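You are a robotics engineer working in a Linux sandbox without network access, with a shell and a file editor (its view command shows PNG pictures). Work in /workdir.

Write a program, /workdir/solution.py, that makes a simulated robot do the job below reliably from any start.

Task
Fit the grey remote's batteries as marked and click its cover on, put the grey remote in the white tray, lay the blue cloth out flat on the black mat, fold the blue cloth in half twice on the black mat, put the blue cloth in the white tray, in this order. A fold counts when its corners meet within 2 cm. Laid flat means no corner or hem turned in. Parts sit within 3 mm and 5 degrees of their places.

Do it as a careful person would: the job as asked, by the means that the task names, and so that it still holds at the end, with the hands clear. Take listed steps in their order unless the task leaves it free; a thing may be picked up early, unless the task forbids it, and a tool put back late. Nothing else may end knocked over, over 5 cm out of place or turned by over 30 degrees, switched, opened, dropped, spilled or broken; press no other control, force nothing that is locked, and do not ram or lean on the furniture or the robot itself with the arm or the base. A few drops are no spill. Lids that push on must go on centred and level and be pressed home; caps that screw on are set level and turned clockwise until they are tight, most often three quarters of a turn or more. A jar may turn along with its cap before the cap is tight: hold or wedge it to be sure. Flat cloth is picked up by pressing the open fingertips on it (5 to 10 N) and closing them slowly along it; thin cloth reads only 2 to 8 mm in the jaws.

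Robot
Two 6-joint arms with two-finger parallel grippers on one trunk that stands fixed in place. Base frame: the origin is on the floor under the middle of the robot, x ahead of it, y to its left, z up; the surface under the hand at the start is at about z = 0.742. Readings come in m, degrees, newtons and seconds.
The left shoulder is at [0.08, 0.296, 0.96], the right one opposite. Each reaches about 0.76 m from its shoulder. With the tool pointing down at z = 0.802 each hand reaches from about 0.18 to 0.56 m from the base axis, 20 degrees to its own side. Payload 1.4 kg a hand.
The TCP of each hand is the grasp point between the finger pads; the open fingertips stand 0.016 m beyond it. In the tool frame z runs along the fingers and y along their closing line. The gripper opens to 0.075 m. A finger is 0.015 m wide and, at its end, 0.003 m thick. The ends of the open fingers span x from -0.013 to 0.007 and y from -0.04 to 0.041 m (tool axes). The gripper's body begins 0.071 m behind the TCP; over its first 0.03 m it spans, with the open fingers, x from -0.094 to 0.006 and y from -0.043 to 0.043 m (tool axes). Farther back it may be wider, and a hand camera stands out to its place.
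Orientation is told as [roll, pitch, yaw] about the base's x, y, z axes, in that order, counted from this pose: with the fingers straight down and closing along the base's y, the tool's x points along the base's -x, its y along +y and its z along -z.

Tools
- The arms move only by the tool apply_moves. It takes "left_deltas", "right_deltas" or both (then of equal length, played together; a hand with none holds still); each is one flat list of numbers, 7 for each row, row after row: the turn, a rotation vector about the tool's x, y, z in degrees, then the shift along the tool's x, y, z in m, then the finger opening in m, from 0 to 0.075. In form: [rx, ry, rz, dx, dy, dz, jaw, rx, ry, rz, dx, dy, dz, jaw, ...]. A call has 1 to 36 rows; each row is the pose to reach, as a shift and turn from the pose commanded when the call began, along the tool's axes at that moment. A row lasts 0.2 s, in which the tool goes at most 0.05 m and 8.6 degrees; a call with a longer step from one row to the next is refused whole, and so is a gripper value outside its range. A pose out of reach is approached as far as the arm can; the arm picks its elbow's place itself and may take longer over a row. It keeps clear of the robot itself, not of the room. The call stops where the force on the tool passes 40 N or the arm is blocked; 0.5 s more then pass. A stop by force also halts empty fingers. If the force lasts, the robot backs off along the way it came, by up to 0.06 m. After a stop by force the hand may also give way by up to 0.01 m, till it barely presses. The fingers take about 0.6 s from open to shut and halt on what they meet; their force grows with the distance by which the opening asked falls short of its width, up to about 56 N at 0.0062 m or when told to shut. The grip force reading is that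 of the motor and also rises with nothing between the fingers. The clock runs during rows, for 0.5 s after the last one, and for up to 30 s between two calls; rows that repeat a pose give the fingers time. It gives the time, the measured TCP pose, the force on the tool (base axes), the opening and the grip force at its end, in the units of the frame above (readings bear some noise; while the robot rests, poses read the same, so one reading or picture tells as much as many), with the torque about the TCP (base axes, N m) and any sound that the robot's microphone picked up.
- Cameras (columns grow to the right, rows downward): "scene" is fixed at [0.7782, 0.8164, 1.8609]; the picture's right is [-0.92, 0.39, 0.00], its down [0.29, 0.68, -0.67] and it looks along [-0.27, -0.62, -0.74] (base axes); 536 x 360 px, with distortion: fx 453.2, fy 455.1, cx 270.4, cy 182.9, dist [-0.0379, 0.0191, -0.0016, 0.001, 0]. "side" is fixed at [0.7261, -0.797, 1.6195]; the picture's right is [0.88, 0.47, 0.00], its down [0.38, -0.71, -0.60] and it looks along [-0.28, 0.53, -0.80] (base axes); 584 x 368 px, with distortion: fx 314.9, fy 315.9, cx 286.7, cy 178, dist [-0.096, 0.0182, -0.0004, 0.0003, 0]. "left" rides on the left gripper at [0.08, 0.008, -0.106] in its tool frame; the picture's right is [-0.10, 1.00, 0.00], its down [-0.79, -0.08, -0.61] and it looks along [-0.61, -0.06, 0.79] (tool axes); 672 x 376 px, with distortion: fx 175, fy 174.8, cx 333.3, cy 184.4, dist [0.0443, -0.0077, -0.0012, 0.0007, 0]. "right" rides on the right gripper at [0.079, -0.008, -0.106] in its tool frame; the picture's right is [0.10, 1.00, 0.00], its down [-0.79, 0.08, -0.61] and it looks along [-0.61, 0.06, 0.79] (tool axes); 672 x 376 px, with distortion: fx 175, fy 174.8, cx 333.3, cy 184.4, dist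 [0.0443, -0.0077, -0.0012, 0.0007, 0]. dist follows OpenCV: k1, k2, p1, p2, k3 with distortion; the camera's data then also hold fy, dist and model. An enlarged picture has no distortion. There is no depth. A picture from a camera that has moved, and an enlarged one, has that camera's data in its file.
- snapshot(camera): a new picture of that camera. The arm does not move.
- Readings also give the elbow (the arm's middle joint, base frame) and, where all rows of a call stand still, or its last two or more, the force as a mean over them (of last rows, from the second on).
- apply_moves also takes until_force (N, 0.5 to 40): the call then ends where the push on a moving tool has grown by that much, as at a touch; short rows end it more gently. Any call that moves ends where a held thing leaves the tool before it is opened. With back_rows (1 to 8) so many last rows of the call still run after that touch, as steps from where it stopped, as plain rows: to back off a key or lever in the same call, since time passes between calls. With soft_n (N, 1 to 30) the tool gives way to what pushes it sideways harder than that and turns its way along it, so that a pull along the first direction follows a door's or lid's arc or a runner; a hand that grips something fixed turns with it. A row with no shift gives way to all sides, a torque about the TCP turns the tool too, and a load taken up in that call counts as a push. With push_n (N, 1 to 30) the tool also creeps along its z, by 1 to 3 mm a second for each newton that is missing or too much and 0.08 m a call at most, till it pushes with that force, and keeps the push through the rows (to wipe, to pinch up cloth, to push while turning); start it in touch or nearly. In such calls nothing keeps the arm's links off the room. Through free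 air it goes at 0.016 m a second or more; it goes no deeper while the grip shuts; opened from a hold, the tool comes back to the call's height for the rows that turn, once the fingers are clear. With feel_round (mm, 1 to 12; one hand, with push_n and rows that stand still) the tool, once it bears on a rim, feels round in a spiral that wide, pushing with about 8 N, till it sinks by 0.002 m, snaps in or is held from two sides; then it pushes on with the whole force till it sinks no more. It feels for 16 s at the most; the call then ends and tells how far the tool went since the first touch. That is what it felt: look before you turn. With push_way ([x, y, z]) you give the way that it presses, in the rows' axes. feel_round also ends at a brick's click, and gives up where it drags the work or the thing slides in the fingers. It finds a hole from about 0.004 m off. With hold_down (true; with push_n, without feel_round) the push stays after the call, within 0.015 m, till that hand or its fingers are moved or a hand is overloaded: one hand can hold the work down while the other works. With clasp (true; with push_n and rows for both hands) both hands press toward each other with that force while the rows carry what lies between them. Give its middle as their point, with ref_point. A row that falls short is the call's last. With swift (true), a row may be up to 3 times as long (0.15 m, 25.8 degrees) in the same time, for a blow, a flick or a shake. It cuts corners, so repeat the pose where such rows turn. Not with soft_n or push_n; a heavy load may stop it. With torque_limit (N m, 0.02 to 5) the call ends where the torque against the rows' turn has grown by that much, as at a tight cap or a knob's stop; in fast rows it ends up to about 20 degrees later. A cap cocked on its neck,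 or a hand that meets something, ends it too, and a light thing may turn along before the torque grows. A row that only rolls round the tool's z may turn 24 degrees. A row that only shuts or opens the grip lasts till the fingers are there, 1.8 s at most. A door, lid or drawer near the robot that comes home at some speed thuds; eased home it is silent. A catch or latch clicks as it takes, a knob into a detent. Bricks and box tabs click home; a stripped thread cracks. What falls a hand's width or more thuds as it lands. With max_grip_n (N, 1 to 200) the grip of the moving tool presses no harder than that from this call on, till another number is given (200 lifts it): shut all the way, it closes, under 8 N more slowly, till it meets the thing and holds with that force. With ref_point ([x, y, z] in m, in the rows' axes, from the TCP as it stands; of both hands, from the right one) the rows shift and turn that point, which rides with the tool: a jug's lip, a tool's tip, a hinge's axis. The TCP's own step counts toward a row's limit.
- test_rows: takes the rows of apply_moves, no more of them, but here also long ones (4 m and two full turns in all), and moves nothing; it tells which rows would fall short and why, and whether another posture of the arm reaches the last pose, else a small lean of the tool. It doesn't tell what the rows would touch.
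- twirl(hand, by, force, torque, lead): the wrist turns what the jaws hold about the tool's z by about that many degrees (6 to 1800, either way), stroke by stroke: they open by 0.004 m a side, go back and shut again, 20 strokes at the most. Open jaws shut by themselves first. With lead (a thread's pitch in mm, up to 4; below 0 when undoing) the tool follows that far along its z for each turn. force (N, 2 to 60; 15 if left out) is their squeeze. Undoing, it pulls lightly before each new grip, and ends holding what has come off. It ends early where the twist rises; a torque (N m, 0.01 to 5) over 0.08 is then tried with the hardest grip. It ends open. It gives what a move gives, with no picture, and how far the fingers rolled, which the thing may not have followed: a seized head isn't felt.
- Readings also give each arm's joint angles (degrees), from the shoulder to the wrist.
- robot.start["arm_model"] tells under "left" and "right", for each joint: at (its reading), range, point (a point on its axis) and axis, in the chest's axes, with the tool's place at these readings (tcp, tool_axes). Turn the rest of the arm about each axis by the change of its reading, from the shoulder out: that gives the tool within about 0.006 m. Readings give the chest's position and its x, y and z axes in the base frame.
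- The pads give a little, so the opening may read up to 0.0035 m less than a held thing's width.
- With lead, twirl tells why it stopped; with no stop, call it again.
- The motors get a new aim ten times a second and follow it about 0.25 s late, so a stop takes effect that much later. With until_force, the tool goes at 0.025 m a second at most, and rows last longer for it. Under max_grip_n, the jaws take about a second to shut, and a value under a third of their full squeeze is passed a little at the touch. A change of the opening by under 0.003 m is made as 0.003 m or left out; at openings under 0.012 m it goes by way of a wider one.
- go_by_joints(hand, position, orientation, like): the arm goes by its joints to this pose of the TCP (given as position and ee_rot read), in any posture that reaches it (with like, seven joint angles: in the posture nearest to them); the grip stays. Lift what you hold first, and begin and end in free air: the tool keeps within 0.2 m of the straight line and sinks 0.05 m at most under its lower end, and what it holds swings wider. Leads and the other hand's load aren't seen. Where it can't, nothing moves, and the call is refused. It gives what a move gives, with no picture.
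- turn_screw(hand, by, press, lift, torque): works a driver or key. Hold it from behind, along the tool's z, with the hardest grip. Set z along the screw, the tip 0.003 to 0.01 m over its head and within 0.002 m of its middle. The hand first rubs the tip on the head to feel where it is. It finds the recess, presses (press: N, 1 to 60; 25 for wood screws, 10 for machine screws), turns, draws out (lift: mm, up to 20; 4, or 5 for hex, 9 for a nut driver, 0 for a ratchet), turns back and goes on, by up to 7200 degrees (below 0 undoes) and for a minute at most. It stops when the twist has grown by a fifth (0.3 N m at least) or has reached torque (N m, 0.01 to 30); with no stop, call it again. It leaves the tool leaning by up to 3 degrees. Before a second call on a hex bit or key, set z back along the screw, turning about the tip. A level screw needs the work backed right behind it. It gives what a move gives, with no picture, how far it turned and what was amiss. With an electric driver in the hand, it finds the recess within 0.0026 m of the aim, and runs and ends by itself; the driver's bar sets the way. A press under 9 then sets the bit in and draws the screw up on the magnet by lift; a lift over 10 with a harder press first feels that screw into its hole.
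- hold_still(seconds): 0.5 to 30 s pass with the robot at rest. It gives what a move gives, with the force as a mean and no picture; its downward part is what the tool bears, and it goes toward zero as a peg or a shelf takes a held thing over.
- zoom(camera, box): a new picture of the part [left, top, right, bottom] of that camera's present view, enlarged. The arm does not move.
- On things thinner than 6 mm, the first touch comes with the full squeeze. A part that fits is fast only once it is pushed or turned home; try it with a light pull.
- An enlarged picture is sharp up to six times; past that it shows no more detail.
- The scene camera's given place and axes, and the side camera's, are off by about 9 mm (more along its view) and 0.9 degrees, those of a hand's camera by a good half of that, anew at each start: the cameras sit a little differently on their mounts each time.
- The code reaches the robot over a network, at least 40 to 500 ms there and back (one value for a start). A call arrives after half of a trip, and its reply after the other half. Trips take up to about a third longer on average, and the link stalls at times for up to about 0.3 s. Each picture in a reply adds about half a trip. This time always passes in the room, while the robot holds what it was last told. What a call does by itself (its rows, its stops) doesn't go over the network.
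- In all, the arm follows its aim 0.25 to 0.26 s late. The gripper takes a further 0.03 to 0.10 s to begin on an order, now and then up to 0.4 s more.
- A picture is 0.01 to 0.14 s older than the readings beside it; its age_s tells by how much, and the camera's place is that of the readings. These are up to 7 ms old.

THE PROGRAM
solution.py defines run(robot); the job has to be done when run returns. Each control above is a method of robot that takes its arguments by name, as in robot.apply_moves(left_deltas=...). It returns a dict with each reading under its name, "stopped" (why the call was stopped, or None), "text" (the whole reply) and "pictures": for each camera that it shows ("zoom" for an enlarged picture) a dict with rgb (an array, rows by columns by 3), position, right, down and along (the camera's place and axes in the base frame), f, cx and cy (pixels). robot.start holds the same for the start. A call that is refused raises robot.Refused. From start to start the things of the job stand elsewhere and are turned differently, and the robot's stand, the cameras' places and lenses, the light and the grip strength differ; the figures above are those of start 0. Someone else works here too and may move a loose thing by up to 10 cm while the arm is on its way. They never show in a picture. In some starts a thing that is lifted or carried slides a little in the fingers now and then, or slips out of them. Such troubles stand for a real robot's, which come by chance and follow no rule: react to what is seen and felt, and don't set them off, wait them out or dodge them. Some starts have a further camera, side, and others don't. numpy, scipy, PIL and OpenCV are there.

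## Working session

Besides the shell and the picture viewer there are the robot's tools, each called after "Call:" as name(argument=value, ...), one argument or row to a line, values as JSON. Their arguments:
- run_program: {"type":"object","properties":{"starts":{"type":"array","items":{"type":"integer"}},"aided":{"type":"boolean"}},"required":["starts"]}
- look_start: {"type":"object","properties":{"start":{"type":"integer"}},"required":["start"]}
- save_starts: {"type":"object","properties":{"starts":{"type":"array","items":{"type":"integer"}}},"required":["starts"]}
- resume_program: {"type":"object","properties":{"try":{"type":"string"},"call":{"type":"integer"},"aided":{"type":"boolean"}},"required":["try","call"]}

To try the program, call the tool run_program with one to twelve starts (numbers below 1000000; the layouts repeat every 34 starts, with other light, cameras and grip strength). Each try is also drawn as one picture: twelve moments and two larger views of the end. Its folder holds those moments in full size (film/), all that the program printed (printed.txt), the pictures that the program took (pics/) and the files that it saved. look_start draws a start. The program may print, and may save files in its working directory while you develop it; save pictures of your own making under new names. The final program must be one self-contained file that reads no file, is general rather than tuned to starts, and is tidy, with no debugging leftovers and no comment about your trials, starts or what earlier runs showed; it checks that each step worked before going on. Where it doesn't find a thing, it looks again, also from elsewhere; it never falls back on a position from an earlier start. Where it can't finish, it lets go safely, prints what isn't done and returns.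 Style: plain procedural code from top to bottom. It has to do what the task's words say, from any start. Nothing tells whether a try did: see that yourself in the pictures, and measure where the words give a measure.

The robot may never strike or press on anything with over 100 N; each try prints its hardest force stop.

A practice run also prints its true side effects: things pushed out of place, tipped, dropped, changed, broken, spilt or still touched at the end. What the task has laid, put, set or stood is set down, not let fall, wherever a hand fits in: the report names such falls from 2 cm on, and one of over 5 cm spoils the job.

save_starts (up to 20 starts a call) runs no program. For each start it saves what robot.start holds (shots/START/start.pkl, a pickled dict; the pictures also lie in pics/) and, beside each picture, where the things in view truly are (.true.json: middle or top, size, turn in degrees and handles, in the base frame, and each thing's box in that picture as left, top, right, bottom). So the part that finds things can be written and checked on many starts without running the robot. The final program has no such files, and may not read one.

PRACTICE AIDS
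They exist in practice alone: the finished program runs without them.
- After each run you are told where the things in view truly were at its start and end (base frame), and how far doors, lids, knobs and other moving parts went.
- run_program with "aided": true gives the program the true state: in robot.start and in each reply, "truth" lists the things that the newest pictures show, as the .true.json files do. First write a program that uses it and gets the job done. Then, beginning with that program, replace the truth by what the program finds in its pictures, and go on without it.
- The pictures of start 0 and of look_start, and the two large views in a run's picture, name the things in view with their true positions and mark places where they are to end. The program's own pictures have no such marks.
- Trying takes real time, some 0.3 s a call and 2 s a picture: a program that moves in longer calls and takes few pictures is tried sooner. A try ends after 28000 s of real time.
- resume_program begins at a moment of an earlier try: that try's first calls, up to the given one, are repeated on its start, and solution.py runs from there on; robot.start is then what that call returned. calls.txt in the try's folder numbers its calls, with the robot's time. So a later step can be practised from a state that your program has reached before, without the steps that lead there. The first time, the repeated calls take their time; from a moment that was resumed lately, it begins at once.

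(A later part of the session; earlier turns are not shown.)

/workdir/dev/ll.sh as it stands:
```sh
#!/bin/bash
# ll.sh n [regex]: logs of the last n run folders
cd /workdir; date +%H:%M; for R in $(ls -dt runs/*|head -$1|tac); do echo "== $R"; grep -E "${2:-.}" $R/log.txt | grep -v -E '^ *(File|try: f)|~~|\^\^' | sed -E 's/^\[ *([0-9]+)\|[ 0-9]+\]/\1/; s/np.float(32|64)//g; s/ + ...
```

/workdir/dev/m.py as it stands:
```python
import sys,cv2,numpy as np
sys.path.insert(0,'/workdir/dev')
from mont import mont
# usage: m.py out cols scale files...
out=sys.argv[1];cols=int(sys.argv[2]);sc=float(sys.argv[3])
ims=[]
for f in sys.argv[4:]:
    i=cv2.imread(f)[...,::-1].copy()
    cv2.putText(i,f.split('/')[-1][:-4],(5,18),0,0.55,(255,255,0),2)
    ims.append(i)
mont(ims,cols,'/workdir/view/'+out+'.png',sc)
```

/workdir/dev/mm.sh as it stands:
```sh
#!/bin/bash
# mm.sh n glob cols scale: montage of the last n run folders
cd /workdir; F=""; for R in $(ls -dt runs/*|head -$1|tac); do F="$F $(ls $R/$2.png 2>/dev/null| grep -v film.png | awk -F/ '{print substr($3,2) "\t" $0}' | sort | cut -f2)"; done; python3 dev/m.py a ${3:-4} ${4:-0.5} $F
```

```bash
cd /workdir; cat src/70_hold.py src/80_cloth.py src/90_run.py
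```

```text
# ---------------------------------------------------------------- handling the cloth

OUTSIDE = 0.009  # to scoop up a hem, one fingertip comes down this far outside it and the other on the cloth
LAYER = 0.0008  # the height that each further layer adds under a fingertip
LENGTH = 0.285  # the cloth hangs this far down from two hands that hold its hem


def tips_of(pose):
    return carry(pose, [0, 0, TIP])


def swung(pose, tilt):
    """A pose turned about its fingertips, so that they point along `tilt` by as many degrees more as it is long."""
    return shift(tips_of(pose)) @ twist(np.cross(tilt, Z)) @ shift(-tips_of(pose)) @ pose


def reaching(hand, pose, margin=2):
    """A pose swung outward as far as the arm's reach demands."""
    out = unit(at_height(tips_of(pose) - SHOULDER[hand], 0))
    enough = next((lean for lean in range(0, 121, 8) if room(hand, swung(pose, lean * out)) > margin), 0)
    options = (swung(pose, lean * out) for lean in range(max(enough - 7, 0), enough + 1))
    return next((option for option in options if room(hand, option) > margin), pose)


def leaning(hand, point, yaw, tilt=np.zeros(3)):
    """The pose with the fingertips at a point, as near to this yaw and tilt as the arm can."""
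    azimuth = heading(point - SHOULDER[hand])
    return reaching(hand, swung(by_tips(tool(point, azimuth + np.clip(wrap(yaw - azimuth), -100, 100))), tilt), 5)


def arms_apart(poses):
    return apart(*(np.vstack(balls(hand, joints_for(hand, pose))) for hand, pose in poses.items()))


def pinch_pose(hand, point, yaw):
    """The most upright pose of this yaw with both fingertips on the table about a point; None if there is none."""
    if abs(wrap(yaw - heading(point - SHOULDER[hand]))) < 110:
        for lean in sorted(range(-20, 55, 5), key=abs):
            pose = by_tips(tool(at_height(point, MAT_Z) + 0.007 * abs(np.sin(np.radians(lean))) * (Z + way(yaw)), yaw, lean))
            if reachable(hand, pose, 5):
                return pose
    return None


def scoop_at(corner, yaw, depth=0.031, opening=0.04, layers=1):
    """A way to take a corner: the fingers close along `inward`, on a line that passes `depth` behind its tip."""
    inward = way(yaw + 90) * np.copysign(1, way(yaw + 90) @ corner.inward)
    return SimpleNamespace(tip=corner.tip, behind=corner.inward, yaw=yaw, inward=inward, depth=depth, opening=opening, layers=layers)


def scoop_pose(hand, points, scoop):
    through = scoop.tip + scoop.depth * scoop.behind
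    ahead, aside = (points - through) @ scoop.inward, (points - through) @ way(scoop.yaw)
    hem = ahead[(np.abs(aside) < 0.009) & (ahead > -scoop.depth - 0.015)].min(initial=0)
    return pinch_pose(hand, through + (hem - OUTSIDE + scoop.opening / 2) * scoop.inward, scoop.yaw)


def check_holds(done):
    if min(gap(hand) for hand in S.holds) < 0.0008:
        raise Failed("the cloth slipped out of the fingers")
    if not done:
        raise Failed("an arm was stopped while it led the cloth")


def nip(hand, pose, opening, inward=np.zeros(3), layers=1):
    """Press the open fingertips on the table, close them slowly along it and lift what they have caught a little.

    The finger on the side `inward` pins the layers where it is, and the hand rolls so that the other one stays down
    on the table and takes them all along. Returns where the fingertips met, or None if they are empty."""
    def closed_to(jaw, up=0.0):
        roll = np.degrees(np.arctan(LAYER * (layers - 1) / max(jaw + 0.003, 0.016)))
        return reaching(hand, shift(inward * (opening - jaw) / 2 + up * Z) @ swung(pose, roll * inward))

    glide(hand, closed_to(opening, 0.06), opening)
    go(hand, closed_to(opening, 0.012), step=0.012, pause=1)
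    settle(hand, closed_to(opening, 0.012), 0.002, 2, 0.004)
    if np.linalg.norm((tips_of(now(hand)) - tips_of(pose))[:2]) > 0.012:
        raise Failed(f"the {hand} hand cannot get at the cloth")
    go(hand, closed_to(opening, -0.003), step=0.005, pause=1); peek(hand)
    press(hand, 8)
    push = bearing(hand, S.link[hand], 3.2 * inward - 8 * Z) - joints_for(hand, closed_to(opening))
    for _ in range(3):
        jaws = [*np.arange(gap(hand) - 0.005, 0.008, -0.005), 0]
        if play({hand: [joints_for(hand, closed_to(jaw)) + push for jaw in jaws]}, {hand: jaws}, max_grip_n=200):
            break
    grip(hand, 0, max_grip_n=45); off = (place(now(hand)) - place(closed_to(0))) * 1000
    met = tips_of(now(hand))
    press(hand, 0)
    go(hand, closed_to(0, 0.012), step=0.006)
    resync(hand); peek(hand); DBG('  nip', hand, opening, 'gap', gap(hand), 'in %.0f up %.0f' % (off @ inward, off[2]))
    return met if gap(hand) > 0.0008 else None


def above(hand, pose, subject, height=0.075):
    """A pose above a pinch from which the camera also sees the point `subject`."""
    backward = unit(at_height(pose[:3, 0], 0))
    return reaching(hand, shift(height * Z + max((subject - tips_of(pose)) @ backward - 0.012, 0) * backward) @ pose)


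def look_at_corner(hand, pose, tip, inward, leeway, reach=0.05, jaw=None):
    """Look closely at a corner from above a pose. Returns its tip and the cloth's points about it."""
    rise(hand, MAT_Z + 0.07)
    travel(hand, above(hand, pose, tip), jaw, pause=1)
    points = blue_near(hand, tip, reach)
    found = tip_of(points[np.linalg.norm(points - tip, axis=1) < 0.05], tip, inward); PEEK[0] and mark(LAST[0], [tip, found])
    if np.linalg.norm(found - tip) > leeway:
        raise Failed("the cloth has moved")
    return found, points


def take(hand, cloth, scoop, leeway=0.035):
    """Scoop up a corner, after a close look at where it lies by now. Returns how wide a hem the fingers hold."""
    points = cloth.points
    for _ in range(3):
        pose = scoop_pose(hand, points, scoop)
        if pose is None:
            break
        scoop.tip, points = look_at_corner(hand, pose, scoop.tip, scoop.behind, leeway, 0.04 + scoop.depth, scoop.opening)
        pose = scoop_pose(hand, points, scoop)
        met = None if pose is None else nip(hand, pose, scoop.opening, scoop.inward, scoop.layers)
        if met is not None:
            S.holds.append(hand)
            return (met - tips_of(pose)) @ scoop.inward + scoop.opening / 2 - OUTSIDE
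        scoop.opening, scoop.depth, leeway = min(scoop.opening + 0.01, OPEN), scoop.depth + 0.004, 0.04
    raise Failed("the cloth could not be pinched")


def station(point, height, facing, span=0.0, roll=0.0):
    """Where the cloth is held up: across the way `facing`, with the hands `span` apart and their tips swung that way by `roll`."""
    return np.r_[at_height(point, MAT_Z + height), facing, span, roll]


def hold_poses(row, hands):
    """The poses of the holding hands at a station. Two hands lean away from each other when they are close."""
    middle, facing, span, roll = row[:3], *row[3:]
    poses = {}
    for hand in hands:
        across = SIDE[hand] * way(facing + 90) * (len(hands) - 1)
        yaw = facing + 90 * SIDE[hand] * (1 if len(hands) == 1 else -1)
        for less in np.arange(roll, -1, -4):
            poses[hand] = leaning(hand, middle + across * span / 2, yaw, less * way(facing) - across * np.interp(span, (0.12, 0.27), (42, 0)))
            if reachable(hand, poses[hand], clear=0.019):
                break
    return poses


def start_leading(height, least_x=0.0):
    """Bring the holding hands into their carrying attitudes, at a height above where they stand."""
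    tips = np.array([fingertips(hand) for hand in HANDS if hand in S.holds])
    facing = heading(tips[0] - tips[-1]) - 90 if len(tips) > 1 else heading(aim(S.holds[0])[:3, 1]) - 90 - 90 * SIDE[S.holds[0]]
    S.station = station(np.maximum(tips.mean(0), [least_x, -1, 0]), height, wrap(facing), 0.95 * np.linalg.norm(tips[0] - tips[-1]))
    done = follow(together({hand: swing(hand, pose, step=0.02) for hand, pose in hold_poses(S.station, S.holds).items()}))
    check_holds(done)


def lead(*stations, step=0.025, pause=0):
    """Lead the held cloth through stations."""
    paths, start = {hand: [] for hand in S.holds}, S.station
    for goal in stations:
        goal = np.r_[goal[:3], start[3] + wrap(goal[3] - start[3]), goal[4:]]
        count = int(np.linalg.norm((goal - start) * [1, 1, 1, 0.004, 1, 0.002]) / step) + 1
        for row in np.linspace(start, goal, count + 1)[1:]:
            for hand, pose in hold_poses(row, S.holds).items():
                paths[hand] += track(hand, [pose])
        start = goal
    S.station = start
    check_holds(follow(paths, pause=pause))


def measured_span():
    return np.linalg.norm(tips_of(now("left")) - tips_of(now("right")))


def stretch():
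    """Draw the hands apart till the cloth holds them back, and return the span at which it is just taut."""
    for span in np.arange(S.station[4] + 0.015, 0.43, 0.018):
        lead(np.r_[S.station[:4], span, 0], pause=1)
        if measured_span() < span - 0.012:
            break
    DBG('   span', round(measured_span(), 3))
    return measured_span() - 0.004


def let_go(backward=1):
    """Open the fingers a little and draw them off, away from the cloth, so that the hem unrolls."""
    back = -backward * way(S.station[3])
    ways = [hold_poses(np.r_[S.station[:3] + far * back + up * Z, S.station[3:5], part * S.station[5]], S.holds)
            for far, up, part in ((0.015, 0.012, 1), (0.02, 0.06, 0.5))]
    hands, S.holds = S.holds, []
    play({hand: [S.command[hand]] * 2 for hand in hands}, {hand: max(gap(hand) + 0.012, 0.016) for hand in hands})
    follow(together({hand: swing(hand, *(poses[hand] for poses in ways), step=0.012) for hand in hands}))


def give_up_holds():
    """After a mishap: lower what is still held onto the mat, let go and lift the hands clear."""
    S.holds = [hand for hand in S.holds if gap(hand) > 0.0008]
    try:
        height = max([fingertips(hand)[2] - MAT_Z for hand in S.holds], default=0)
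        if height > 0.04:
            for hand in set(HANDS) - set(S.holds):
                rise(hand, 0.9)
                park(hand)
            start_leading(height)
            lead(station(work_middle(), height, *S.station[3:5]), station(work_middle(), 0.03, *S.station[3:5]))
    except Failed as trouble:
        print(trouble)
    S.holds = []
    play({hand: [S.command[hand]] * 2 for hand in HANDS}, {hand: 0.04 for hand in HANDS})
    for hand in sorted(HANDS, key=lambda hand: -fingertips(hand)[2]):
        rise(hand, 0.8)


def pat(hand, point, yaw):
    """Press the cloth down with the closed fingertips."""
    pose = pinch_pose(hand, point, yaw)
    if pose is not None:
        rise(hand, MAT_Z + 0.06)
        glide(hand, reaching(hand, shift(0, 0, 0.06) @ pose), 0)
        go(hand, pose, step=0.008, pause=1)
        press(hand, 14)
        press(hand, 0)
        rise(hand, MAT_Z + 0.06)
        resync(hand)


def slanted(hand, point, height, lean=45):
    """A pose in which the hand leans back toward its shoulder, out of the other one's way."""
    out = heading(point - SHOULDER[hand])
    return leaning(hand, at_height(point, MAT_Z + height), out, lean * way(out))


def glide_or_fail(hand, *poses, **options):
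    if not go(hand, *poses, **options):
        raise Failed(f"the {hand} hand was stopped on the cloth")


def pin(hand, point):
    """Hold the cloth down with the closed fingertips."""
    rise(hand, MAT_Z + 0.06)
    glide(hand, slanted(hand, point, 0.06), 0)
    glide_or_fail(hand, slanted(hand, point, 0.001), step=0.008, pause=1)
    press(hand, 7)


def unpin(hand):
    press(hand, 0)
    rise(hand, MAT_Z + 0.08)


# ---------------------------------------------------------------- folding and stowing the cloth

def near_corners(cloth):
    """The cloth's near left and near right corner, and the way across the edge between them, into the cloth."""
    left, right = four_corners(cloth)[1][:2]
    inward = np.cross(Z, unit(right - left))
    return [SimpleNamespace(tip=tip, inward=unit(inward + unit(other - tip))) for tip, other in ((left, right), (right, left))], inward


def fold_once(cloth):
    """Hang the cloth up by its near hem, lay its lower half down away from the robot and bring the hem back over it."""
    corners, inward = near_corners(cloth)
    hems = [take(hand, cloth, scoop_at(corner, heading(inward) - 90 * SIDE[hand])) for hand, corner in zip(HANDS, corners)]; tc('taken')
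    near = work_middle()
    near[0] = max(S.mat[0, 3] - 0.17, 0.33)
    span = hang_up(near - 0.04 * X); tc('hung')
    lead(*(station(near + along * X, height, 0, span) for along, height in
           ((-0.04, LENGTH + 0.04), (-0.04, LENGTH + 0.013), (0.235, 0.108), (0.26, 0.088))), step=0.018)
    lead(station(near + 0.16 * X, 0.122, 0, span), station(near + 0.075 * X, 0.06, 0, span), step=0.015, pause=1); tc('draped')
    tips = []
    for hand in HANDS:
        guess = near + 0.01 * X + SIDE[hand] * CLOTH / 2 * Y
        tips.append(tip_of(blue_near(hand, guess, 0.065), guess, way(-SIDE[hand] * 45))); mark(LAST[0], [guess, tips[-1]])
    DBG('  bottom', np.round(np.array(tips)[:, :2] * 1000).tolist(), np.round(hems, 3))
    short = CLOTH - np.linalg.norm(tips[0] - tips[1])
    if short > 0.04 or abs(tips[0][0] - tips[1][0]) > 0.05:
        lead(station(near + 0.1 * X, LENGTH + 0.04, 0, span))
        lay_down(span, 1)
        raise Failed("the cloth's lower corners did not come to lie flat")
    left, right = (tip + hem * np.cross(unit(tips[0] - tips[1]), Z) for tip, hem in zip(tips, hems))
    middle, facing, span = (left + right) / 2, heading(left - right) - 90, span - np.clip(short, 0.004, 0.015)
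    lead(station(middle, 0.03, facing, span, 40), station(middle, 0.008, facing, span, 40), step=0.012, pause=1); tc('placed')
    let_go()


def left_behind(point, half):
    """Whether a layer still lies about a point from which the right hand has lifted the cloth."""
    steps = np.linspace(-half, half, 11)
    grid = point + box_corners(steps, steps, [0])
    views = [look_closely(name, square(point, 0.05)) for name in (*S.fixed, "right")]; mark(views[-1], [point])
    maps = blue_maps(views, grid); DBG('  behind', np.round((maps > BLUE).mean(1), 2), np.round(np.isfinite(maps).mean(1), 2)); tc('lifted')
    return (~(maps < BLUE).any(0) & (maps > BLUE).any(0)).mean() > 0.3


def fold_again(cloth):
    """Scoop up both layers by the near left corner and turn the left half over like a page."""
    (left, right), inward = near_corners(cloth)
    park("left")
    target, _ = look_at_corner("right", leaning("right", right.tip + 0.025 * inward, heading(inward)), right.tip, right.inward, 0.02)
    scoop = scoop_at(left, heading(inward), P.d2, P.o2, 2)
    hem = take("right", cloth, scoop, 0.02); tc('taken')
    across = np.cross(inward, Z)
    start, facing = fingertips("right"), heading(-across)

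    def spot(ahead, back):
        return target + ahead * inward - back * across

    end = spot((start - scoop.tip) @ inward + 0.003, hem + P.k2); DBG('  hem', round(hem, 3), 'left', np.round(scoop.tip * 1000), 'right', np.round(target * 1000), 'end', np.round(end * 1000))
    S.station = station(start, 0.012, facing)
    arc = [station(start + (end - start) * (1 - np.cos(np.radians(angle))) / 2, 0.014 + 0.1 * np.sin(np.radians(angle)), facing, 0,
                   np.interp(angle, (0, 80, 130, 180), (0, 80, 80, 52))) for angle in np.linspace(0, 180, 15)]
    lead(*arc[1:6], step=0.02, pause=1)
    if left_behind(scoop.tip + 0.025 * left.inward, 0.015):
        lead(*arc[4::-1], step=0.02)
        let_go(); tc('back')
        raise Failed("a layer stayed behind")
    lead(*arc[6:], step=0.02, pause=1); tc('placed'); scene(spot(.07, .07), .12)

    # The flap's far end lags behind, so the left hand sweeps it over, and then holds the flap while the right one lets go.
    sweep = [slanted("left", spot(*at), height, 40) for *at, height in
             ((0.06, 0.16, 0.1), (0.06, 0.16, 0.04), *np.linspace((0.075, 0.12, 0.018), (0.145, 0.01, 0.018), 9))]
    DBG('  apart', [round(arms_apart({'left': p, 'right': aim('right')}) * 1000) for p in sweep], [round(room('left', p)) for p in sweep])
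    sweep = list(takewhile(lambda pose: arms_apart({"left": pose, "right": aim("right")}) > P.apart, sweep))
    if len(sweep) < 3:
        raise Failed("the left hand cannot get at the flap")
    travel("left", sweep[0], 0.04)
    go("left", *sweep[1:], step=0.015); tc('swept'); scene(spot(.07, .07), .12)
    pin("left", spot(0.035, 0.095)); tc('pinned')
    let_go(); tc('off'); scene(spot(.07, .07), .12)
    stroke = [hold_poses(station(spot(0.014, back), height, facing, 0, 35), ["right"])["right"]
              for back, height in ((0.045, 0.05), (0.045, 0.004), (-0.015, 0.004), (-0.02, 0.06))]
    glide_or_fail("right", stroke[0], jaw=0)
    glide_or_fail("right", *stroke[1:3], step=0.007)
    glide_or_fail("right", stroke[3]); tc('stroked')
    unpin("left")


def stow_cloth(cloth):
    """Pinch the folded cloth's four corners all at once, hang it up by them and lay it into the tray beside the remote."""
    def held(point, height, lean=0):
        return leaning("right", at_height(point, MAT_Z + height), diagonal + twisted, lean * way(diagonal - twisted))

    scene(cloth.middle, .12); find_tray()
    (_, corner), inward = near_corners(cloth)
    diagonal = heading(corner.inward)
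    if P.beak:
        twisted = 0
        tip, _ = look_at_corner("right", held(corner.tip + P.d3 * corner.inward, 0), corner.tip, corner.inward, 0.02, jaw=OPEN)
        pose = pinch_pose("right", tip + P.d3 * corner.inward, diagonal)
        if pose is None or nip("right", pose, OPEN, layers=4) is None:
            raise Failed("the folded cloth could not be pinched")
        S.holds = ["right"]
    else:
        twisted = 45
        scoop = scoop_at(corner, diagonal + twisted, 0.035, 0.045, 4)
        take("right", cloth, scoop, 0.02)
        tip = scoop.tip
    start = fingertips("right"); tc('taken')
    depth = (start - tip) @ corner.inward
    check_holds(go("right", held(start + 0.02 * corner.inward, 0.05), held(start + 0.045 * corner.inward, 0.09), step=0.015, pause=1))
    if left_behind(tip + 0.018 * corner.inward, 0.008):
        check_holds(go("right", held(start + 0.02 * corner.inward, 0.05), held(start, 0.012), step=0.012, pause=1))
        raise Failed("a layer stayed behind")
    check_holds(go("right", held(cloth.middle, 0.24), step=0.02)); scene(at_height(cloth.middle, .87))
    length = CLOTH / np.sqrt(2) - depth
    for _ in range(3):
        tray = S.place["tray"]
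        diagonal = 45 + wrap(yaw_of(tray), 180)
        end = carry(tray, [-0.033 * np.sign(carry(inv(tray), place(S.place["remote"]))[0]), 0, 0]) - (length - depth) / 2 * way(diagonal)
        check_holds(follow({"right": swing("right", held(end + length * way(diagonal), 0.24))}, pause=2))
        if not tray_has_moved():
            break
    check_holds(go("right", held(end + length * way(diagonal), length + 0.01), held(end + 0.04 * way(diagonal), 0.075, 15),
                   held(end, 0.014, twisted / 2), step=0.012, pause=1)); tc('placed')
    S.holds = []
    grip("right", 0.03 if P.beak else 0.02, pause=2)
    go("right", held(end - twisted / 3000 * way(diagonal - twisted), 0.026, twisted / 2), held(end - twisted / 2200 * way(diagonal - twisted), 0.08), step=0.012)
    rise("right", 0.9); tc('off')
    park("right"); scene(end + .08 * way(diagonal), .14)


# ---------------------------------------------------------------- the job

def do_cloth():
    """Spread, fold and stow the cloth. Its outline tells after each move how far the job has really come."""
    S.holds, S.slack, S.dice = [], 0.009, np.random.default_rng(0)
    forget_spreading()
    folds, repeats = -1, 0
    for _ in range(P.n):
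        try:
            cloth, before = survey(), folds; tc('  now')
            folds = next((times for times in (folds + 1, folds) if 0 <= times <= 2 and is_folded(cloth, times)), -1)
            repeats = repeats + 1 if folds == before >= 0 else 0
            PEEK[0] = folds >= 0; folds != before and save_state('fold%d_%d' % (folds, S.robot.calls))
            if folds < 0 or repeats > 2:
                folds = -1
                spread_further(cloth)
            else:
                forget_spreading()
                (fold_once, fold_again, stow_cloth)[folds](cloth)
                if folds == 2:
                    return
        except Failed as trouble:
            print(f"{trouble}; trying again"); DBG('MISHAP', trouble)
            give_up_holds()
    raise Failed("too many mishaps")


def run(robot):
    begin(robot)
    S.place, S.filled, S.load = {}, [], None
    get_bearings(); save_state('cal')
    S.table = table_cells(look_over())
    attempt(read_slots)
    for slot in (1, -1):
        attempt(fit_part, "battery", slot)
    attempt(fit_part, "cover", 0)
    attempt(stow_remote); PEEK[0] = False; save_state('stowed')
    do_cloth(); save_state('end')
```

Call:
resume_program(
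  try="096_start22",
  call=571,
  aided=true,
)

```text
start 22: the program ran to its end; ended at 1030 s after 30 calls; force stops 0; side effects: none; picture: runs/097_start22/film.png
truly, at the start (base frame, m): grey remote middle [0.497, 0.28, 0.751], turned -86.0 degrees; red battery middle [0.534, 0.415, 0.747], turned 0.0 degrees; red battery middle [0.373, 0.279, 0.755], turned -83.0 degrees; battery cover middle [0.367, 0.191, 0.746], turned -168.0 degrees; white tray top [0.51, -0.47, 0.744], turned -105.0 degrees; blue cloth middle [0.651, 0.352, 0.758], its own corners [[0.517, 0.35, 0.741], [0.598, 0.25, 0.741], [0.726, 0.361, 0.741], [0.595, 0.432, 0.749]], 30% lying open; black mat top [0.536, -0.08, 0.742], turned -90.0 degrees; battery rest middle [0.353, 0.277, 0.745], turned -83.0 degrees
truly, at the end (base frame, m): grey remote middle [0.406, -0.445, 0.755], turned 75.0 degrees; battery cover middle [0.395, -0.485, 0.761], turned 76.0 degrees; white tray top [0.511, -0.472, 0.744], turned -104.0 degrees; blue cloth middle [0.437, -0.119, 0.75], its own corners [[0.374, -0.159, 0.746], [0.343, -0.19, 0.757], [0.338, -0.186, 0.743], [0.389, -0.111, 0.751]], 26% lying open; black mat top [0.536, -0.08, 0.742], turned -90.0 degrees; battery rest middle [0.352, 0.277, 0.745], turned -83.0 degrees; white tray middle [0.511, -0.472, 0.752], turned -104.0 degrees
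```

```bash
cd /workdir; dev/ll.sh 1; dev/mm.sh 1 '[ms]*' 6 0.4; cat src/60_see.py src/75_spread.py; cat dev/dbg.py
```

```text
11:30
== runs/097_start22
991 SURVEY 1 area 0.27 [(0,88,2),(1,91,2),(2,87,3),(3,98,3)]
991 now [[358,-194,5],[347,-207,14],[340,-205,1],[349,-189,13]] open 0.27 top 29 d [13,15,18,19,21,22]
1002 down right p [ 0.42 -0.131 0.761] err [-0.1 -0.3 1. ] [0.1 0.1 0.2] F [0.4,0.3,1.3] gap 0.0749 0 q [ 28. 46. 90. 41. 90. -29.]
1002 down [[358,-193,5],[347,-207,14],[340,-205,1],[350,-188,14]] open 0.27 top 30 d [13,15,19,20,22,24]
1007 end right p [ 0.4466 -0.1106 0.7633] err [-3.5 0.1 3.3] [-0.1 0.6 0.8] F [4.4,1.4,-1.5] gap 0.0749 0 q [21. 51. 81. 46. 90. 53.]
1007 turned [[369,-162,19],[341,-189,15],[336,-186,1],[384,-130,21]] open 0.23 top 52 d [15,35,39,45,73,76]
1015 down right p [ 0.45 -0.1114 0.7594] err [-0.1 -0.7 1.4] [-0.1 0.1 -0. ] F [0.4,-1,4.3] gap 0.0749 0.1 q [ 29. 54. 76. 47. 91. -29.]
1015 down [[372,-168,8],[341,-189,14],[336,-186,1],[382,-140,13]] open 0.26 top 48 d [14,30,38,41,64,66]
1020 end right p [ 0.4433 -0.1071 0.7619] err [-6.8 3.6 3.9] [0.4 1.1 1.4] F [5.1,2.5,0.1] gap 0.0749 0.1 q [21. 51. 81. 46. 90. 53.]
1020 turned [[374,-146,18],[342,-183,17],[335,-179,1],[403,-101,13]] open 0.23 top 54 d [18,49,54,54,102,104]
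1026 SURVEY 4 area 0.25 [(0,88,3),(1,84,4),(2,150,3),(3,136,4),(4,93,4)]
1026 now [[371,-151,4],[340,-182,15],[335,-178,1],[386,-103,9]] open 0.26 top 45 d [15,45,45,51,91,92]
# ---------------------------------------------------------------- seeing the cloth

CLOTH = 0.31  # the length of its sides
BLUE = 0.075  # from this share of blue on, a pixel shows the cloth


def square(middle, half):
    return at_height(middle, MAT_Z) + box_corners((-half, half), (-half, half), [0])


def blue_maps(views, grid):
    return np.array([sample(shades(view, 0.6).blue, project(view, grid)) for view in views])


def footprint(views):
    """The largest patch of the table that every camera which sees it shows as blue; None if there is none."""
    grid = np.dstack([TABLE, np.full(TABLE.shape[:2], MAT_Z + 0.002)])
    maps = blue_maps(views, grid)
    blue = ~(maps < BLUE).any(0) & (maps > BLUE).any(0) & S.table
    count, labels, stats, _ = cv2.connectedComponentsWithStats(blue.astype(np.uint8))
    if count < 2 or stats[1:, 4].max() * CELL ** 2 < 0.04 * CLOTH ** 2:
        return None
    mask = labels == 1 + stats[1:, 4].argmax()
    contour = max(cv2.findContours(mask.astype(np.uint8), cv2.RETR_EXTERNAL, cv2.CHAIN_APPROX_NONE)[0], key=len)[::-1, 0]
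    rim = grid[contour[:, 1], contour[:, 0]]
    rim = (np.roll(rim, 1, 0) + 2 * rim + np.roll(rim, -1, 0)) / 4
    length = np.r_[0, np.cumsum(np.linalg.norm(np.roll(rim, -1, 0) - rim, axis=1))]
    rim = np.column_stack([np.interp(np.arange(0, length[-1], CELL), length[:-1], rim[:, k], period=length[-1]) for k in range(3)])
    depth = cv2.distanceTransform(mask.astype(np.uint8), cv2.DIST_L2, 3)
    return SimpleNamespace(points=grid[mask], core=grid[depth > 0.6 * depth.max()], middle=grid[mask].mean(0), rim=rim,
                           corners=corners_of(rim), area=mask.sum() * CELL ** 2 / CLOTH ** 2)


def corners_of(rim):
    """The places where an outline juts out, counter-clockwise: their tip, inward way, angle and bluntness."""
    ahead, behind = unit(np.roll(rim, -10, 0) - rim), unit(np.roll(rim, 10, 0) - rim)
    bend = 180 - np.degrees(np.arctan2(np.cross(ahead, behind)[:, 2], (ahead * behind).sum(1))) % 360
    bend += np.linspace(0, 1e-6, len(bend))
    corners = []
    for k in np.flatnonzero(bend > 25):
        if bend[k] == np.take(bend, range(k - 10, k + 11), mode="wrap").max():
            near, far = (np.take(rim, [k + n, k - n], 0, mode="wrap") for n in (4, 18))
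            sides = unit(far - near)
            along = np.linalg.lstsq(np.column_stack([sides[0], -sides[1]]), near[1] - near[0], rcond=None)[0]
            corners.append(SimpleNamespace(tip=rim[k], inward=unit((far - rim[k]).sum(0)), blunt=np.linalg.norm(near[0] + along[0] * sides[0] - rim[k]),
                                           angle=np.degrees(np.arccos(np.clip(sides[0] @ sides[1], -1, 1)))))
    return corners


def stand_back():
    """Lift both hands to where their cameras overlook the mat."""
    paths, apart_way = {}, unit(at_height(place(aim("left")) - place(aim("right")), 0))
    for hand in HANDS:
        resync(hand)
        clear = reaching(hand, shift(0.03 * SIDE[hand] * apart_way + max(0.86 - fingertips(hand)[2], 0) * Z) @ aim(hand))
        point = at_height(place(S.mat) + [-0.17, 0.21 * SIDE[hand], 0], 1.03)
        point = np.clip(point, [0.28, -0.38, 0], [0.34, 0.3, 2])
        overlook = leaning(hand, point, 0.7 * heading(place(S.mat) - point), 12 * unit(at_height(place(S.mat) - point, 0)))
        paths[hand] = swing(hand, *[clear] * reachable(hand, clear, 1), overlook)
    if not follow(paths, {hand: OPEN for hand in HANDS}, pause=2):
        raise Failed("an arm was stopped on its way")


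def survey():
    """The cloth's footprint, if it lies on the mat or close to it."""
    stand_back()
    views = [look_closely(name, square(place(S.mat), 0.25)) for name in S.lens]
    cloth = footprint(views)
    draw_survey(cloth, views)
    return cloth if cloth and np.abs(carry(inv(S.mat), cloth.middle)[:2]).max() < 0.2 else None


def find_heap():
    """Find the cloth anywhere on the table, looking from more and more places."""
    for hand in HANDS:
        for pose in [None] + vantage_poses(hand):
            if pose is not None:
                park(OTHER[hand])
                travel(hand, pose, pause=2)
            views = [look(name) for name in S.lens]
            cloth = footprint(views)
            draw_survey(cloth, views)
            if cloth and cloth.area > 0.1:
                return cloth
    raise Failed("the blue cloth was not found")


def blue_near(hand, guess, reach):
    """The points within reach of `guess` where the hand's camera shows the cloth."""
    steps = np.arange(-reach, reach, 0.001)
    grid = at_height(guess, MAT_Z + 0.002) + box_corners(steps, steps, [0])
    grid = grid[np.linalg.norm((grid - guess)[:, :2], axis=1) < reach]
    view = look_closely(hand, square(guess, reach)); LAST[:] = [view]
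    return grid[blue_maps([view], grid)[0] > 0.11]


def tip_of(points, guess, inward):
    """The point near `guess` that juts out farthest against the way `inward`."""
    if len(points) < 50:
        raise Failed("the cloth is not where it was")
    return points[np.argsort(points @ inward + 0.1 * np.linalg.norm(points - guess, axis=1))[:5]].mean(0)


def four_corners(cloth):
    """The corners of the rectangle about the cloth, counter-clockwise from the near left one, and its own tips nearest to them."""
    box = np.insert(cv2.boxPoints(cv2.minAreaRect(cloth.rim[:, :2].astype(np.float32))), 2, cloth.middle[2], 1)
    angles = [(heading(point - cloth.middle) - 90) % 360 for point in box]
    box = box[np.argsort(angles)]
    return box, np.array([cloth.rim[np.linalg.norm(cloth.rim - point, axis=1).argmin()] for point in box])


def is_rectangle(cloth, long, short, slack):
    """Whether the cloth lies on the mat as a rectangle with about these sides."""
    box, tips = four_corners(cloth)
    sides = np.linalg.norm(tips - np.roll(tips, 1, 0), axis=1)
    sides = np.roll(sides, int(sides[1] + sides[3] > sides[0] + sides[2]))
    fill = cloth.area * CLOTH ** 2 / cv2.contourArea(tips[:, :2].astype(np.float32))
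    DBG('  rect', np.round(sides * 1000), 'fill %.2f' % fill, 'box', np.round(np.linalg.norm(box - tips, axis=1) * 1000))
    on_mat = np.abs(carry(inv(S.mat), cloth.rim)[:, :2]).max() < MAT_SIZE / 2
    return on_mat and np.abs(sides - [long, short] * 2).max() < slack and abs(fill - 1) < slack / short + 0.02


def flaws(cloth):
    """The corners that an outspread cloth's hems point to, how far it falls short of each, and how far the hems stray from straight."""
    box, hems, stray = four_corners(cloth)[0], [], []
    for start, end in zip(box, np.roll(box, -1, 0)):
        inward = np.cross(Z, unit(end - start))
        along, depth = (cloth.rim - start) @ (end - start) / np.linalg.norm(end - start) ** 2, (cloth.rim - start) @ inward
        hem = (np.abs(along - 0.5) < 0.38) & (depth < 0.1)
        slope, offset = np.polyfit(along[hem], depth[hem], 1)
        hems.append((start + offset * inward, end - start + slope * inward))
        stray.append(np.abs(depth - offset - slope * along)[hem].max())
    corners = np.array([a + u * np.linalg.lstsq(np.column_stack([u, -v]), b - a, rcond=None)[0][0]
                        for (a, u), (b, v) in zip(np.roll(hems, 1, 0), hems)])
    short = [((corner - cloth.rim) @ unit(corner - corners.mean(0))).min() for corner in corners]
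    return corners, np.array(short), max(stray)


def is_folded(cloth, times):
    """Whether the cloth lies on the mat, flat or folded in half once or twice. The longer it takes, the more curl may pass as flat."""
    if cloth is None or abs(cloth.area * 2 ** times - 1) > (0.25 if times else 0.1):
        return False
    if times:
        return is_rectangle(cloth, CLOTH / times, CLOTH / 2, 0.03)
    _, short, stray = flaws(cloth); DBG('  flaws', np.round(short * 1000), round(stray * 1000), 'slack', round(S.slack * 1000))
    return is_rectangle(cloth, CLOTH, CLOTH, 0.04) and max(*short, stray, (1.02 - cloth.area) / 4) < S.slack


# ---------------------------------------------------------------- spreading the cloth

def work_middle():
    """Where the cloth is laid: on the mat, a little toward where both arms reach best."""
    return at_height(place(S.mat) + np.clip([0.48, -0.06, 0] - place(S.mat), [-0.035, -0.03, 0], [0.045, 0.03, 0]), MAT_Z)


def near_edge():
    return work_middle() - CLOTH / 2 * X


def trail(hand, length):
    """Hang the cloth up from one hand, and lay this length of it across the mat, toward that hand's side."""
    side, height = SIDE[hand], max(length + 0.08, 0.34)
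    start = np.array([min(work_middle()[0], 0.48), np.clip(S.mat[1, 3] + 0.015 - side * length / 2, -0.27, 0.25), 0])
    end = start + side * length * Y
    start_leading(0.06)
    lead(station(np.clip(S.station[:3], [0.42, -1, 0], [0.6, 1, 2]), height - 0.08, S.station[3]),
         station(start, height, -90 * side), step=0.035, pause=2); scene(start + 0.95 * Z, 0.3)
    lead(station(start, length + 0.05, -90 * side), station(end - side * 0.06 * Y, 0.08, -90 * side),
         station(end, 0.014, -90 * side, 0, 30), step=0.022)
    let_go()


def fetch_heap():
    """Grab the cloth in its midst wherever it lies, and bring it onto the mat."""
    cloth = find_heap()
    for _ in range(3):
        hand = "left" if cloth.middle[1] > -0.02 else "right"
        park(OTHER[hand])
        points = cloth.core[np.argsort(np.linalg.norm(cloth.core - SHOULDER[hand], axis=1))]
        poses = (pinch_pose(hand, point, heading(point - SHOULDER[hand])) for point in points[len(points) // 3::-25])
        pose = first((pose for pose in poses if pose is not None), "the cloth is out of reach")
        rise(hand, 0.88)
        travel(hand, above(hand, pose, tips_of(pose), 0.13), 0.05, pause=1)
        before, cloth = cloth, footprint([look(name) for name in (*S.fixed, hand)])
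        if cloth is None:
            break
        if np.linalg.norm(cloth.middle - before.middle) < 0.025:
            if nip(hand, pose, 0.05) is None:
                break
            S.holds.append(hand)
            return trail(hand, 0.17)
    raise Failed("the cloth could not be grabbed")


def doubt(corner):
    """How unlike one of the cloth's own corners, lying free, a corner of its outline is."""
    tray = np.abs(carry(inv(S.place["tray"]), corner.tip)[:2]) - THINGS["tray"].half
    return max(corner.angle - 100, 0) / 25 + max(corner.blunt - 0.005, 0) / 0.008 + S.dice.normal(0, 0.15) + 99 * (tray.max() < 0.025)


def scoops(hand, cloth, corner, yaws):
    """The scoops at a corner that the hand can do, with their poses and how far each is from the first yaw and from upright."""
    for yaw in yaws:
        scoop = scoop_at(corner, yaw)
        pose = scoop_pose(hand, cloth.points, scoop)
        if pose is not None:
            yield scoop, pose, abs(yaw - yaws[0]) / 90 + (1 + pose[2, 2]) * 2


def draw_out(cloth):
    """Hang the cloth up by its sharpest corner and lay it down again, so that its folds fall open."""
    options = [(doubt(corner) - 8 * np.linalg.norm(corner.tip - cloth.middle) + strain / 2, hand, scoop)
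               for corner in cloth.corners for hand in HANDS
               for scoop, _, strain in scoops(hand, cloth, corner, heading(corner.tip - SHOULDER[hand]) + np.array([0, 30, -30, 60, -60, 90, -90]))
               if way(scoop.yaw - 90 * SIDE[hand]) @ corner.inward > 0.5]
    if not options:
        return fetch_heap()
    _, hand, scoop = min(options, key=lambda option: option[0]); DBG('draw out', hand, [c.tip is scoop.tip for c in cloth.corners].index(True), round(scoop.yaw), round(_, 2))
    park(OTHER[hand])
    take(hand, cloth, scoop)
    trail(hand, 0.34)


def make_room(hand, pose, scoop, other_pose, other_scoop):
    """Where a hand that has pinched can wait, so that the other one gets at its corner, and the trouble of it; or None."""
    away = unit(at_height(tips_of(pose) - tips_of(other_pose), 0))
    short = max(0.24 - np.linalg.norm(tips_of(pose) - tips_of(other_pose)), 0)
    others = other_pose, above(OTHER[hand], other_pose, other_scoop.tip)
    for lean, drawn in ((0, 0), (30, 0), (30, short)):
        wait = leaning(hand, tips_of(pose) + drawn * away + (0.012 + lean / 2500) * Z, scoop.yaw, -lean * away)
        if reachable(hand, wait) and all(arms_apart({hand: wait, OTHER[hand]: other}) > 0.045 for other in others):
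            return lean / 150 + 4 * drawn + 9 * max(0.28 - tips_of(wait)[0], 0), hand, wait
    return None


def best_pair(cloth, stale):
    """A plan for taking the two corners that most likely end a hem, and its cost."""
    doubts = [doubt(corner) + 1.2 * any(np.linalg.norm((corner.tip - point)[:2]) < 0.06 for point in stale) for corner in cloth.corners]
    pairs = []
    for (left, a), (right, b) in permutations(zip(cloth.corners, doubts), 2):
        length, facing = np.linalg.norm(left.tip - right.tip), wrap(heading(left.tip - right.tip) - 90)
        beyond = ((cloth.points - left.tip) @ way(facing) > 0).mean()
        if 0.12 < length < 0.36 and abs(facing) < 110:
            pairs.append((a + b + min(max(0.29 - length, 0) / 0.07, 1) + max(length - 0.32, 0) / 0.02 + 3 * min(beyond, 1 - beyond)
                          + abs(facing) / 200 + 0.3 * (beyond < 0.5), left, right, facing))
    best = SimpleNamespace(cost=4, scoops=None)
    for cost, left, right, facing in sorted(pairs, key=lambda pair: pair[0]):
        carried = station(np.maximum((left.tip + right.tip) / 2, [0.33, -1, 0]), 0.09, facing, max(np.linalg.norm(left.tip - right.tip) - 0.04, 0.2))
        if cost > best.cost or not arms_apart(hold_poses(carried, HANDS)) > 0.035:
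            continue
        ways = [list(scoops(hand, cloth, corner, facing - SIDE[hand] * np.array([90, 70, 110, 45, 20, 0, -25])))
                for hand, corner in zip(HANDS, (left, right))]
        for (a, pose_a, strain_a), (b, pose_b, strain_b) in sorted(product(*ways), key=lambda both: both[0][2] + both[1][2]):
            total = cost + (strain_a + strain_b) / 2
            if total > best.cost:
                break
            for trouble, hand, wait in filter(None, (make_room("left", pose_a, a, pose_b, b), make_room("right", pose_b, b, pose_a, a))):
                if total + trouble < best.cost:
                    best = SimpleNamespace(cost=total + trouble, scoops={"left": a, "right": b}, first=hand, wait=wait)
    return best if best.scoops else None


def hang_up(point):
    """Lift the cloth that both hands hold clear of the mat, and return the span at which it is taut."""
    start_leading(0.09, 0.33)
    lead(station(point, LENGTH + 0.05, 0, S.station[4]))
    return stretch()


def lay_down(span, toward):
    """Lay the hanging cloth out, with the hands going toward the robot (1) or away from it (-1). Returns where they let go."""
    end = work_middle() - toward * (CLOTH / 2 - 0.018) * X
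    lead(station(end + toward * 0.3 * X, LENGTH + 0.05, 0, span), pause=1)
    lead(*(station(end + toward * along * X, height, 0, span, roll * (toward > 0)) for along, height, roll in
           ((0.3, LENGTH + 0.005, 0), (0.05, 0.06, 20), (0, 0.008, 40))), step=0.018, pause=1)
    points = [fingertips(hand) for hand in HANDS]
    let_go(toward)
    return points


def lay_out(cloth, pair):
    """Hang the cloth up from both hands and lay it down, on that side of them on which it lay."""
    left, right = (pair.scoops[hand].tip for hand in HANDS)
    toward = 1 if np.cross(right - left, cloth.middle - left)[2] > 0 else -1
    park(OTHER[pair.first])
    take(pair.first, cloth, pair.scoops[pair.first])
    check_holds(follow({pair.first: swing(pair.first, pair.wait, step=0.015)}))
    take(OTHER[pair.first], cloth, pair.scoops[OTHER[pair.first]], 0.045)
    span = hang_up(work_middle()); DBG('   toward', toward)
    return lay_down(span, toward)


def smooth(corner, middle):
    """Stroke a curled corner outward with one hand, while the other one holds the cloth down."""
    out = unit(at_height(corner - middle, 0))
    hand = "left" if out[1] > 0 else "right"
    azimuth = heading(corner - SHOULDER[hand])
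    yaw = azimuth + wrap(heading(out) + 90 - azimuth, 180)
    start, end = (leaning(hand, at_height(corner + along * out, MAT_Z - 0.002), yaw) for along in (-0.06, 0.015))
    pins = (corner - back * out for back in np.arange(0.15, 0.34, 0.02))
    point = next((point for point in pins if arms_apart({hand: start, OTHER[hand]: slanted(OTHER[hand], point, 0)}) > 0.05), None)
    if point is None or not (reachable(hand, start) and reachable(hand, end) and reachable(OTHER[hand], slanted(OTHER[hand], point, 0), clear=0.015)):
        return DBG('  cannot smooth', corner)
    park(OTHER[hand])
    rise(hand, MAT_Z + 0.07)
    travel(hand, reaching(hand, shift(0, 0, 0.07) @ start), 0)
    pin(OTHER[hand], point)
    glide_or_fail(hand, shift(0, 0, 0.014) @ start, step=0.012, pause=1)
    glide_or_fail(hand, start, step=0.005, pause=1)
    glide_or_fail(hand, end, step=0.006)
    rise(hand, MAT_Z + 0.07)
    unpin(OTHER[hand]); tc('smoothed')


def spread_further(cloth):
    """One move toward a flat cloth. Where two hands have gained nothing for a while, it is drawn out anew by one."""
    memo, outspread = S.spreading, cloth and cloth.area > 0.9
    if outspread:
        corners, short, stray = flaws(cloth)
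        S.slack = min(S.slack + 0.001, 0.018)
        if not memo.smoothed and stray < 0.03 and cloth.area > 0.93 and short.max() > 0.009:
            memo.smoothed = True
            for corner in corners[short > 0.009]:
                smooth(corner, cloth.middle)
            return
    memo.smoothed = False
    memo.stalls, memo.area = (0, cloth.area) if cloth and cloth.area > memo.area + 0.04 else (memo.stalls + 1, memo.area)
    patience = 8 if memo.area > 0.9 else 4 if memo.area > 0.8 else 2
    pair = cloth and memo.stalls < patience and best_pair(cloth, [] if outspread and memo.stalls % 3 < 2 else memo.stale)
    if pair:
        DBG('pair', round(pair.cost, 2), pair.first, [([c.tip is s.tip for c in cloth.corners].index(True), round(s.yaw)) for s in pair.scoops.values()], 'stalls', memo.stalls)
        memo.stale = lay_out(cloth, pair)
        return
    forget_spreading()
    if cloth:
        draw_out(cloth)
    else:
        fetch_heap()


def forget_spreading():
    S.spreading = SimpleNamespace(stale=[], area=0, stalls=0, smoothed=False)


# ---- development helpers
import pickle, time, os, sys, traceback
np.set_printoptions(precision=4,suppress=True,linewidth=170)
T0=time.time()
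def DBG(*a):
    with open('log.txt','a') as f: print('[%5.0f|%4.0f]'%(S.reading['t'],time.time()-T0),*a,file=f)
def save_state(name):
    pickle.dump({k:v for k,v in S.__dict__.items() if k not in('robot',)},open(name+'.pkl','wb'))
    DBG('STATE',name,'call',S.robot.calls)
class Spy:
    def __init__(s,robot,calls=0): s.r=robot;s.calls=calls;s.start=robot.start;s.Refused=robot.Refused;s.last=robot.start;s.truth={}; s.keep(robot.start)
    def keep(s,r):
        for n in {t['name'] for t in r.get('truth',[])}: s.truth[n]=[t for t in r['truth'] if t['name']==n]
    def __getattr__(s,n):
        def f(**k):
            s.calls+=1;r=getattr(s.r,n)(**k);s.last=r;s.keep(r)
            if n not in('snapshot','zoom','test_rows'):
                ex=[l for l in r['text'].split('\n') if not l.startswith(('t:','left_','right_','chest','left joints','right joints','stops so far'))]
                tag=' '.join(ex)
                for a,b in(('would meet the other arm','MEET'),('held thing left','left tool'),('was blocked','blocked')):
                    if a in tag and 'leant' not in tag: tag=b
                if ex and tag!=s.__dict__.get('tag'): DBG('   >>',s.calls,tag)
                if tag=='blocked' or 'passed its limit' in tag: DBG('   STOP',' '.join(ex)[:200],[(r[h+'_position'],r[h+'_contact_force'],r[h+'_ft_torque'],r[h+'_joint angles'],np.round(S.goal[h])) for h in HANDS])
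                s.tag=tag
            return r
        return f
def load_state(robot,path,calls):
    S.__dict__.update(pickle.load(open(path,'rb')));S.robot=Spy(robot,calls)
def truth(name): return S.robot.truth.get(name)
def show(h,tag=''):
    a,n=aim(h),now(h);r=S.reading
    DBG(tag,h,'p',place(n),'err',np.round((place(n)-place(a))*1000,1),np.round(twist_of(n@inv(a)),1),'F',r[h+'_contact_force'],'gap',gap(h),r[h+'_finger_force'],'q',np.round(S.motor[h]))
def keep(view,name):
    pickle.dump(view,open(name+'.view','wb'));cv2.imwrite(name+'.png',view.rgb[...,::-1]);return view
def guard(f):
    def run(robot):
        try: f(robot)
        except Exception: DBG(traceback.format_exc())
    return run
def W(p):
    m=truth('black mat')[0]['top']; return carry(S.mat@turn(2,wrap(-yaw_of(S.mat),90)+yaw_of(S.mat))@shift(-np.array(m)),p)
def tcorners(): return W(np.array(truth('blue cloth')[0]['own_corners']))
def tcloth(tag=''):
    c=truth('blue cloth')[0];DBG(tag,'cloth',np.round(tcorners(),3).tolist(),'open',c['lies_open'],'top',c['top_z'])
def shot(name,cam,centre,half=0.22):
    v=look_closely(cam,np.array(centre)+box_corners(*[(-half*.7,half*.7)]*3));return keep(v,name)
def overlay(view,things,name=None):
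    im=view.rgb[...,::-1].copy()
    for pose,pieces in things:
        for piece in pieces:
            for p in silhouette(view,pose,piece,4)[1]:
                if np.isfinite(p).all(): cv2.circle(im,tuple(np.round(p).astype(int).tolist()),0,(0,255,255),-1)
    if name: cv2.imwrite(name+'.png',im)
    return im
NK=[0]
def keep_fit(view,things):
    NK[0]+=1;overlay(view,[(p,THINGS[n].pieces) for p,n in things],'f%02d'%NK[0])
    pickle.dump((SimpleNamespace(**{k:v for k,v in view.__dict__.items() if k!='shades'}),things),open('f%02d.view'%NK[0],'wb'))
def tparts():
    look('scene');r=truth('grey remote')[0];R=shift(r['centre'])@turn(2,r['yaw']+180)@shift(0,0,-.011)
    DBG('TRUE',[(n[:3],np.round(carry(inv(R),t['centre'])*1000).tolist(),round(wrap(t['yaw']-r['yaw']+180)),t['tilt']) for n in('red battery','battery cover') for t in truth(n) or []])
def save_state(name):
    pickle.dump({k:v for k,v in S.__dict__.items() if k not in('robot','views')},open(name+'.pkl','wb'))
    DBG('STATE',name,'call',S.robot.calls)
def rec(tag,goal):
    h=S.load.hand;DBG('  ',tag,np.round(place(inv(S.place['remote']@shift(place(goal)))@now(h)@S.load.held)*1000,1),S.reading[h+'_contact_force'])
def tparts():
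    if not S.robot.truth: return
    look('scene');r=truth('grey remote')[0];R=shift(r['centre'])@turn(2,r['yaw']+180)@shift(0,0,-.011)
    DBG('TRUE',[(n[:3],np.round(carry(inv(R),t['centre'])*1000).tolist(),round(wrap(t['yaw']-r['yaw']+180)),t['tilt']) for n in('red battery','battery cover') for t in truth(n) or []])
NP=[0]
def pic(im,kind):
    NP[0]+=1;cv2.imwrite('%s%03d.png'%(kind,NP[0]),im);return NP[0]
def mark(view,points):
    im=view.rgb[...,::-1].copy()
    for p,c in zip(points,((0,255,255),(0,0,255),(0,255,0),(255,0,255))):
        if p is not None and np.isfinite(project(view,np.array([p]))).all(): cv2.circle(im,tuple(np.round(project(view,np.array([p]))[0]).astype(int).tolist()),4,c,-1)
    pic(im,'m')
PEEK=[True]
def peek(hand):
    if PEEK[0]: mark(look_closely(hand,carry(now(hand),box_corners((-0.035,0.035),(-0.04,0.04),(TIP,)))),carry(now(hand),box_corners((0,),(-gap(hand)/2,gap(hand)/2),(TIP,))))
def draw_survey(cloth,views):
    m=place(S.mat) if cloth is None or np.abs(cloth.middle-place(S.mat))[:2].max()<.2 else cloth.middle
    c=.0014;st=np.arange(.27,-.27,-c);g=np.stack(np.broadcast_arrays(m[0]+st[:,None],m[1]+st[None],MAT_Z+.002),-1)
    tops=[np.stack([sample(v.rgb[...,k].astype(np.float32),project(v,g)) for k in(2,1,0)],-1) for v in views]
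    im=np.nan_to_num(tops[[v.name for v in views].index('scene')]).astype(np.uint8)
    px=lambda p:(int(round((m[1]+.27-p[1])/c)),int(round((m[0]+.27-p[0])/c)))
    t=truth('blue cloth')
    if t:
        for p in tcorners(): cv2.circle(im,px(p),5,(0,0,255),1)
    if cloth:
        for p in cloth.rim[::2]: cv2.circle(im,px(p),0,(255,255,255),-1)
        for k,v in enumerate(cloth.corners): cv2.circle(im,px(v.tip),2,(0,255,255),-1);cv2.putText(im,str(k),px(v.tip-.02*v.inward+[-.005,.005,0]),0,.45,(0,255,255),1)
        cv2.putText(im,'%.2f'%cloth.area+(' (%.2f)'%t[0]['lies_open'] if t else ''),(5,im.shape[0]-8),0,.6,(255,255,255),1)
    n=pic(im,'s');pickle.dump((cloth,tcorners() if t else None,t,S.mat,[SimpleNamespace(**{k:v for k,v in w.__dict__.items() if k!='shades'}) for w in views]),open('s%03d.sv'%n,'wb'))
    if cloth: DBG('SURVEY',n,'area %.2f'%cloth.area,[(k,round(v.angle),round(v.blunt*1000)) for k,v in enumerate(cloth.corners)])
def tc(tag):
    if not S.robot.truth: return
    look('scene');p=tcorners();c=truth('blue cloth')[0]
    DBG(tag,np.round(p*1000-[0,0,742]).astype(int).tolist(),'open',c['lies_open'],'top',round(c['top_z']*1000-742),'d',sorted(round(np.linalg.norm(p[i]-p[j])*1000) for i in range(4) for j in range(i)))
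def old_state(robot,path,calls):
    load_state(robot,path,calls);S.tint={n:np.ones(3,np.float32) for n in S.lens};S.heard=[];S.holds=[]
    for n in S.lens: learn_tint(look(n))
    S.table=within(S.mat,.3,.5)
LAST=[]
def scene(c,h=.16):
    if PEEK[0]: pic(shot('x','scene',c,h).rgb[...,::-1],'m')
def start_number(): return int(os.getcwd().split('start')[-1])
def bench(robot,run='086'):
    S.__dict__.update(pickle.load(open('/workdir/runs/%s_start%d/stowed.pkl'%(run,start_number()),'rb')));S.robot=Spy(robot,0)
    S.link={};note(robot.start);S.unsure=set(HANDS);S.holds=[];S.dice=np.random.default_rng(0);S.slack=.02
    S.jaw={h:min(gap(h),OPEN) for h in HANDS};S.goal={h:S.link[h].copy() for h in HANDS};S.command={h:S.motor[h].copy() for h in HANDS}
    forget_spreading()
```

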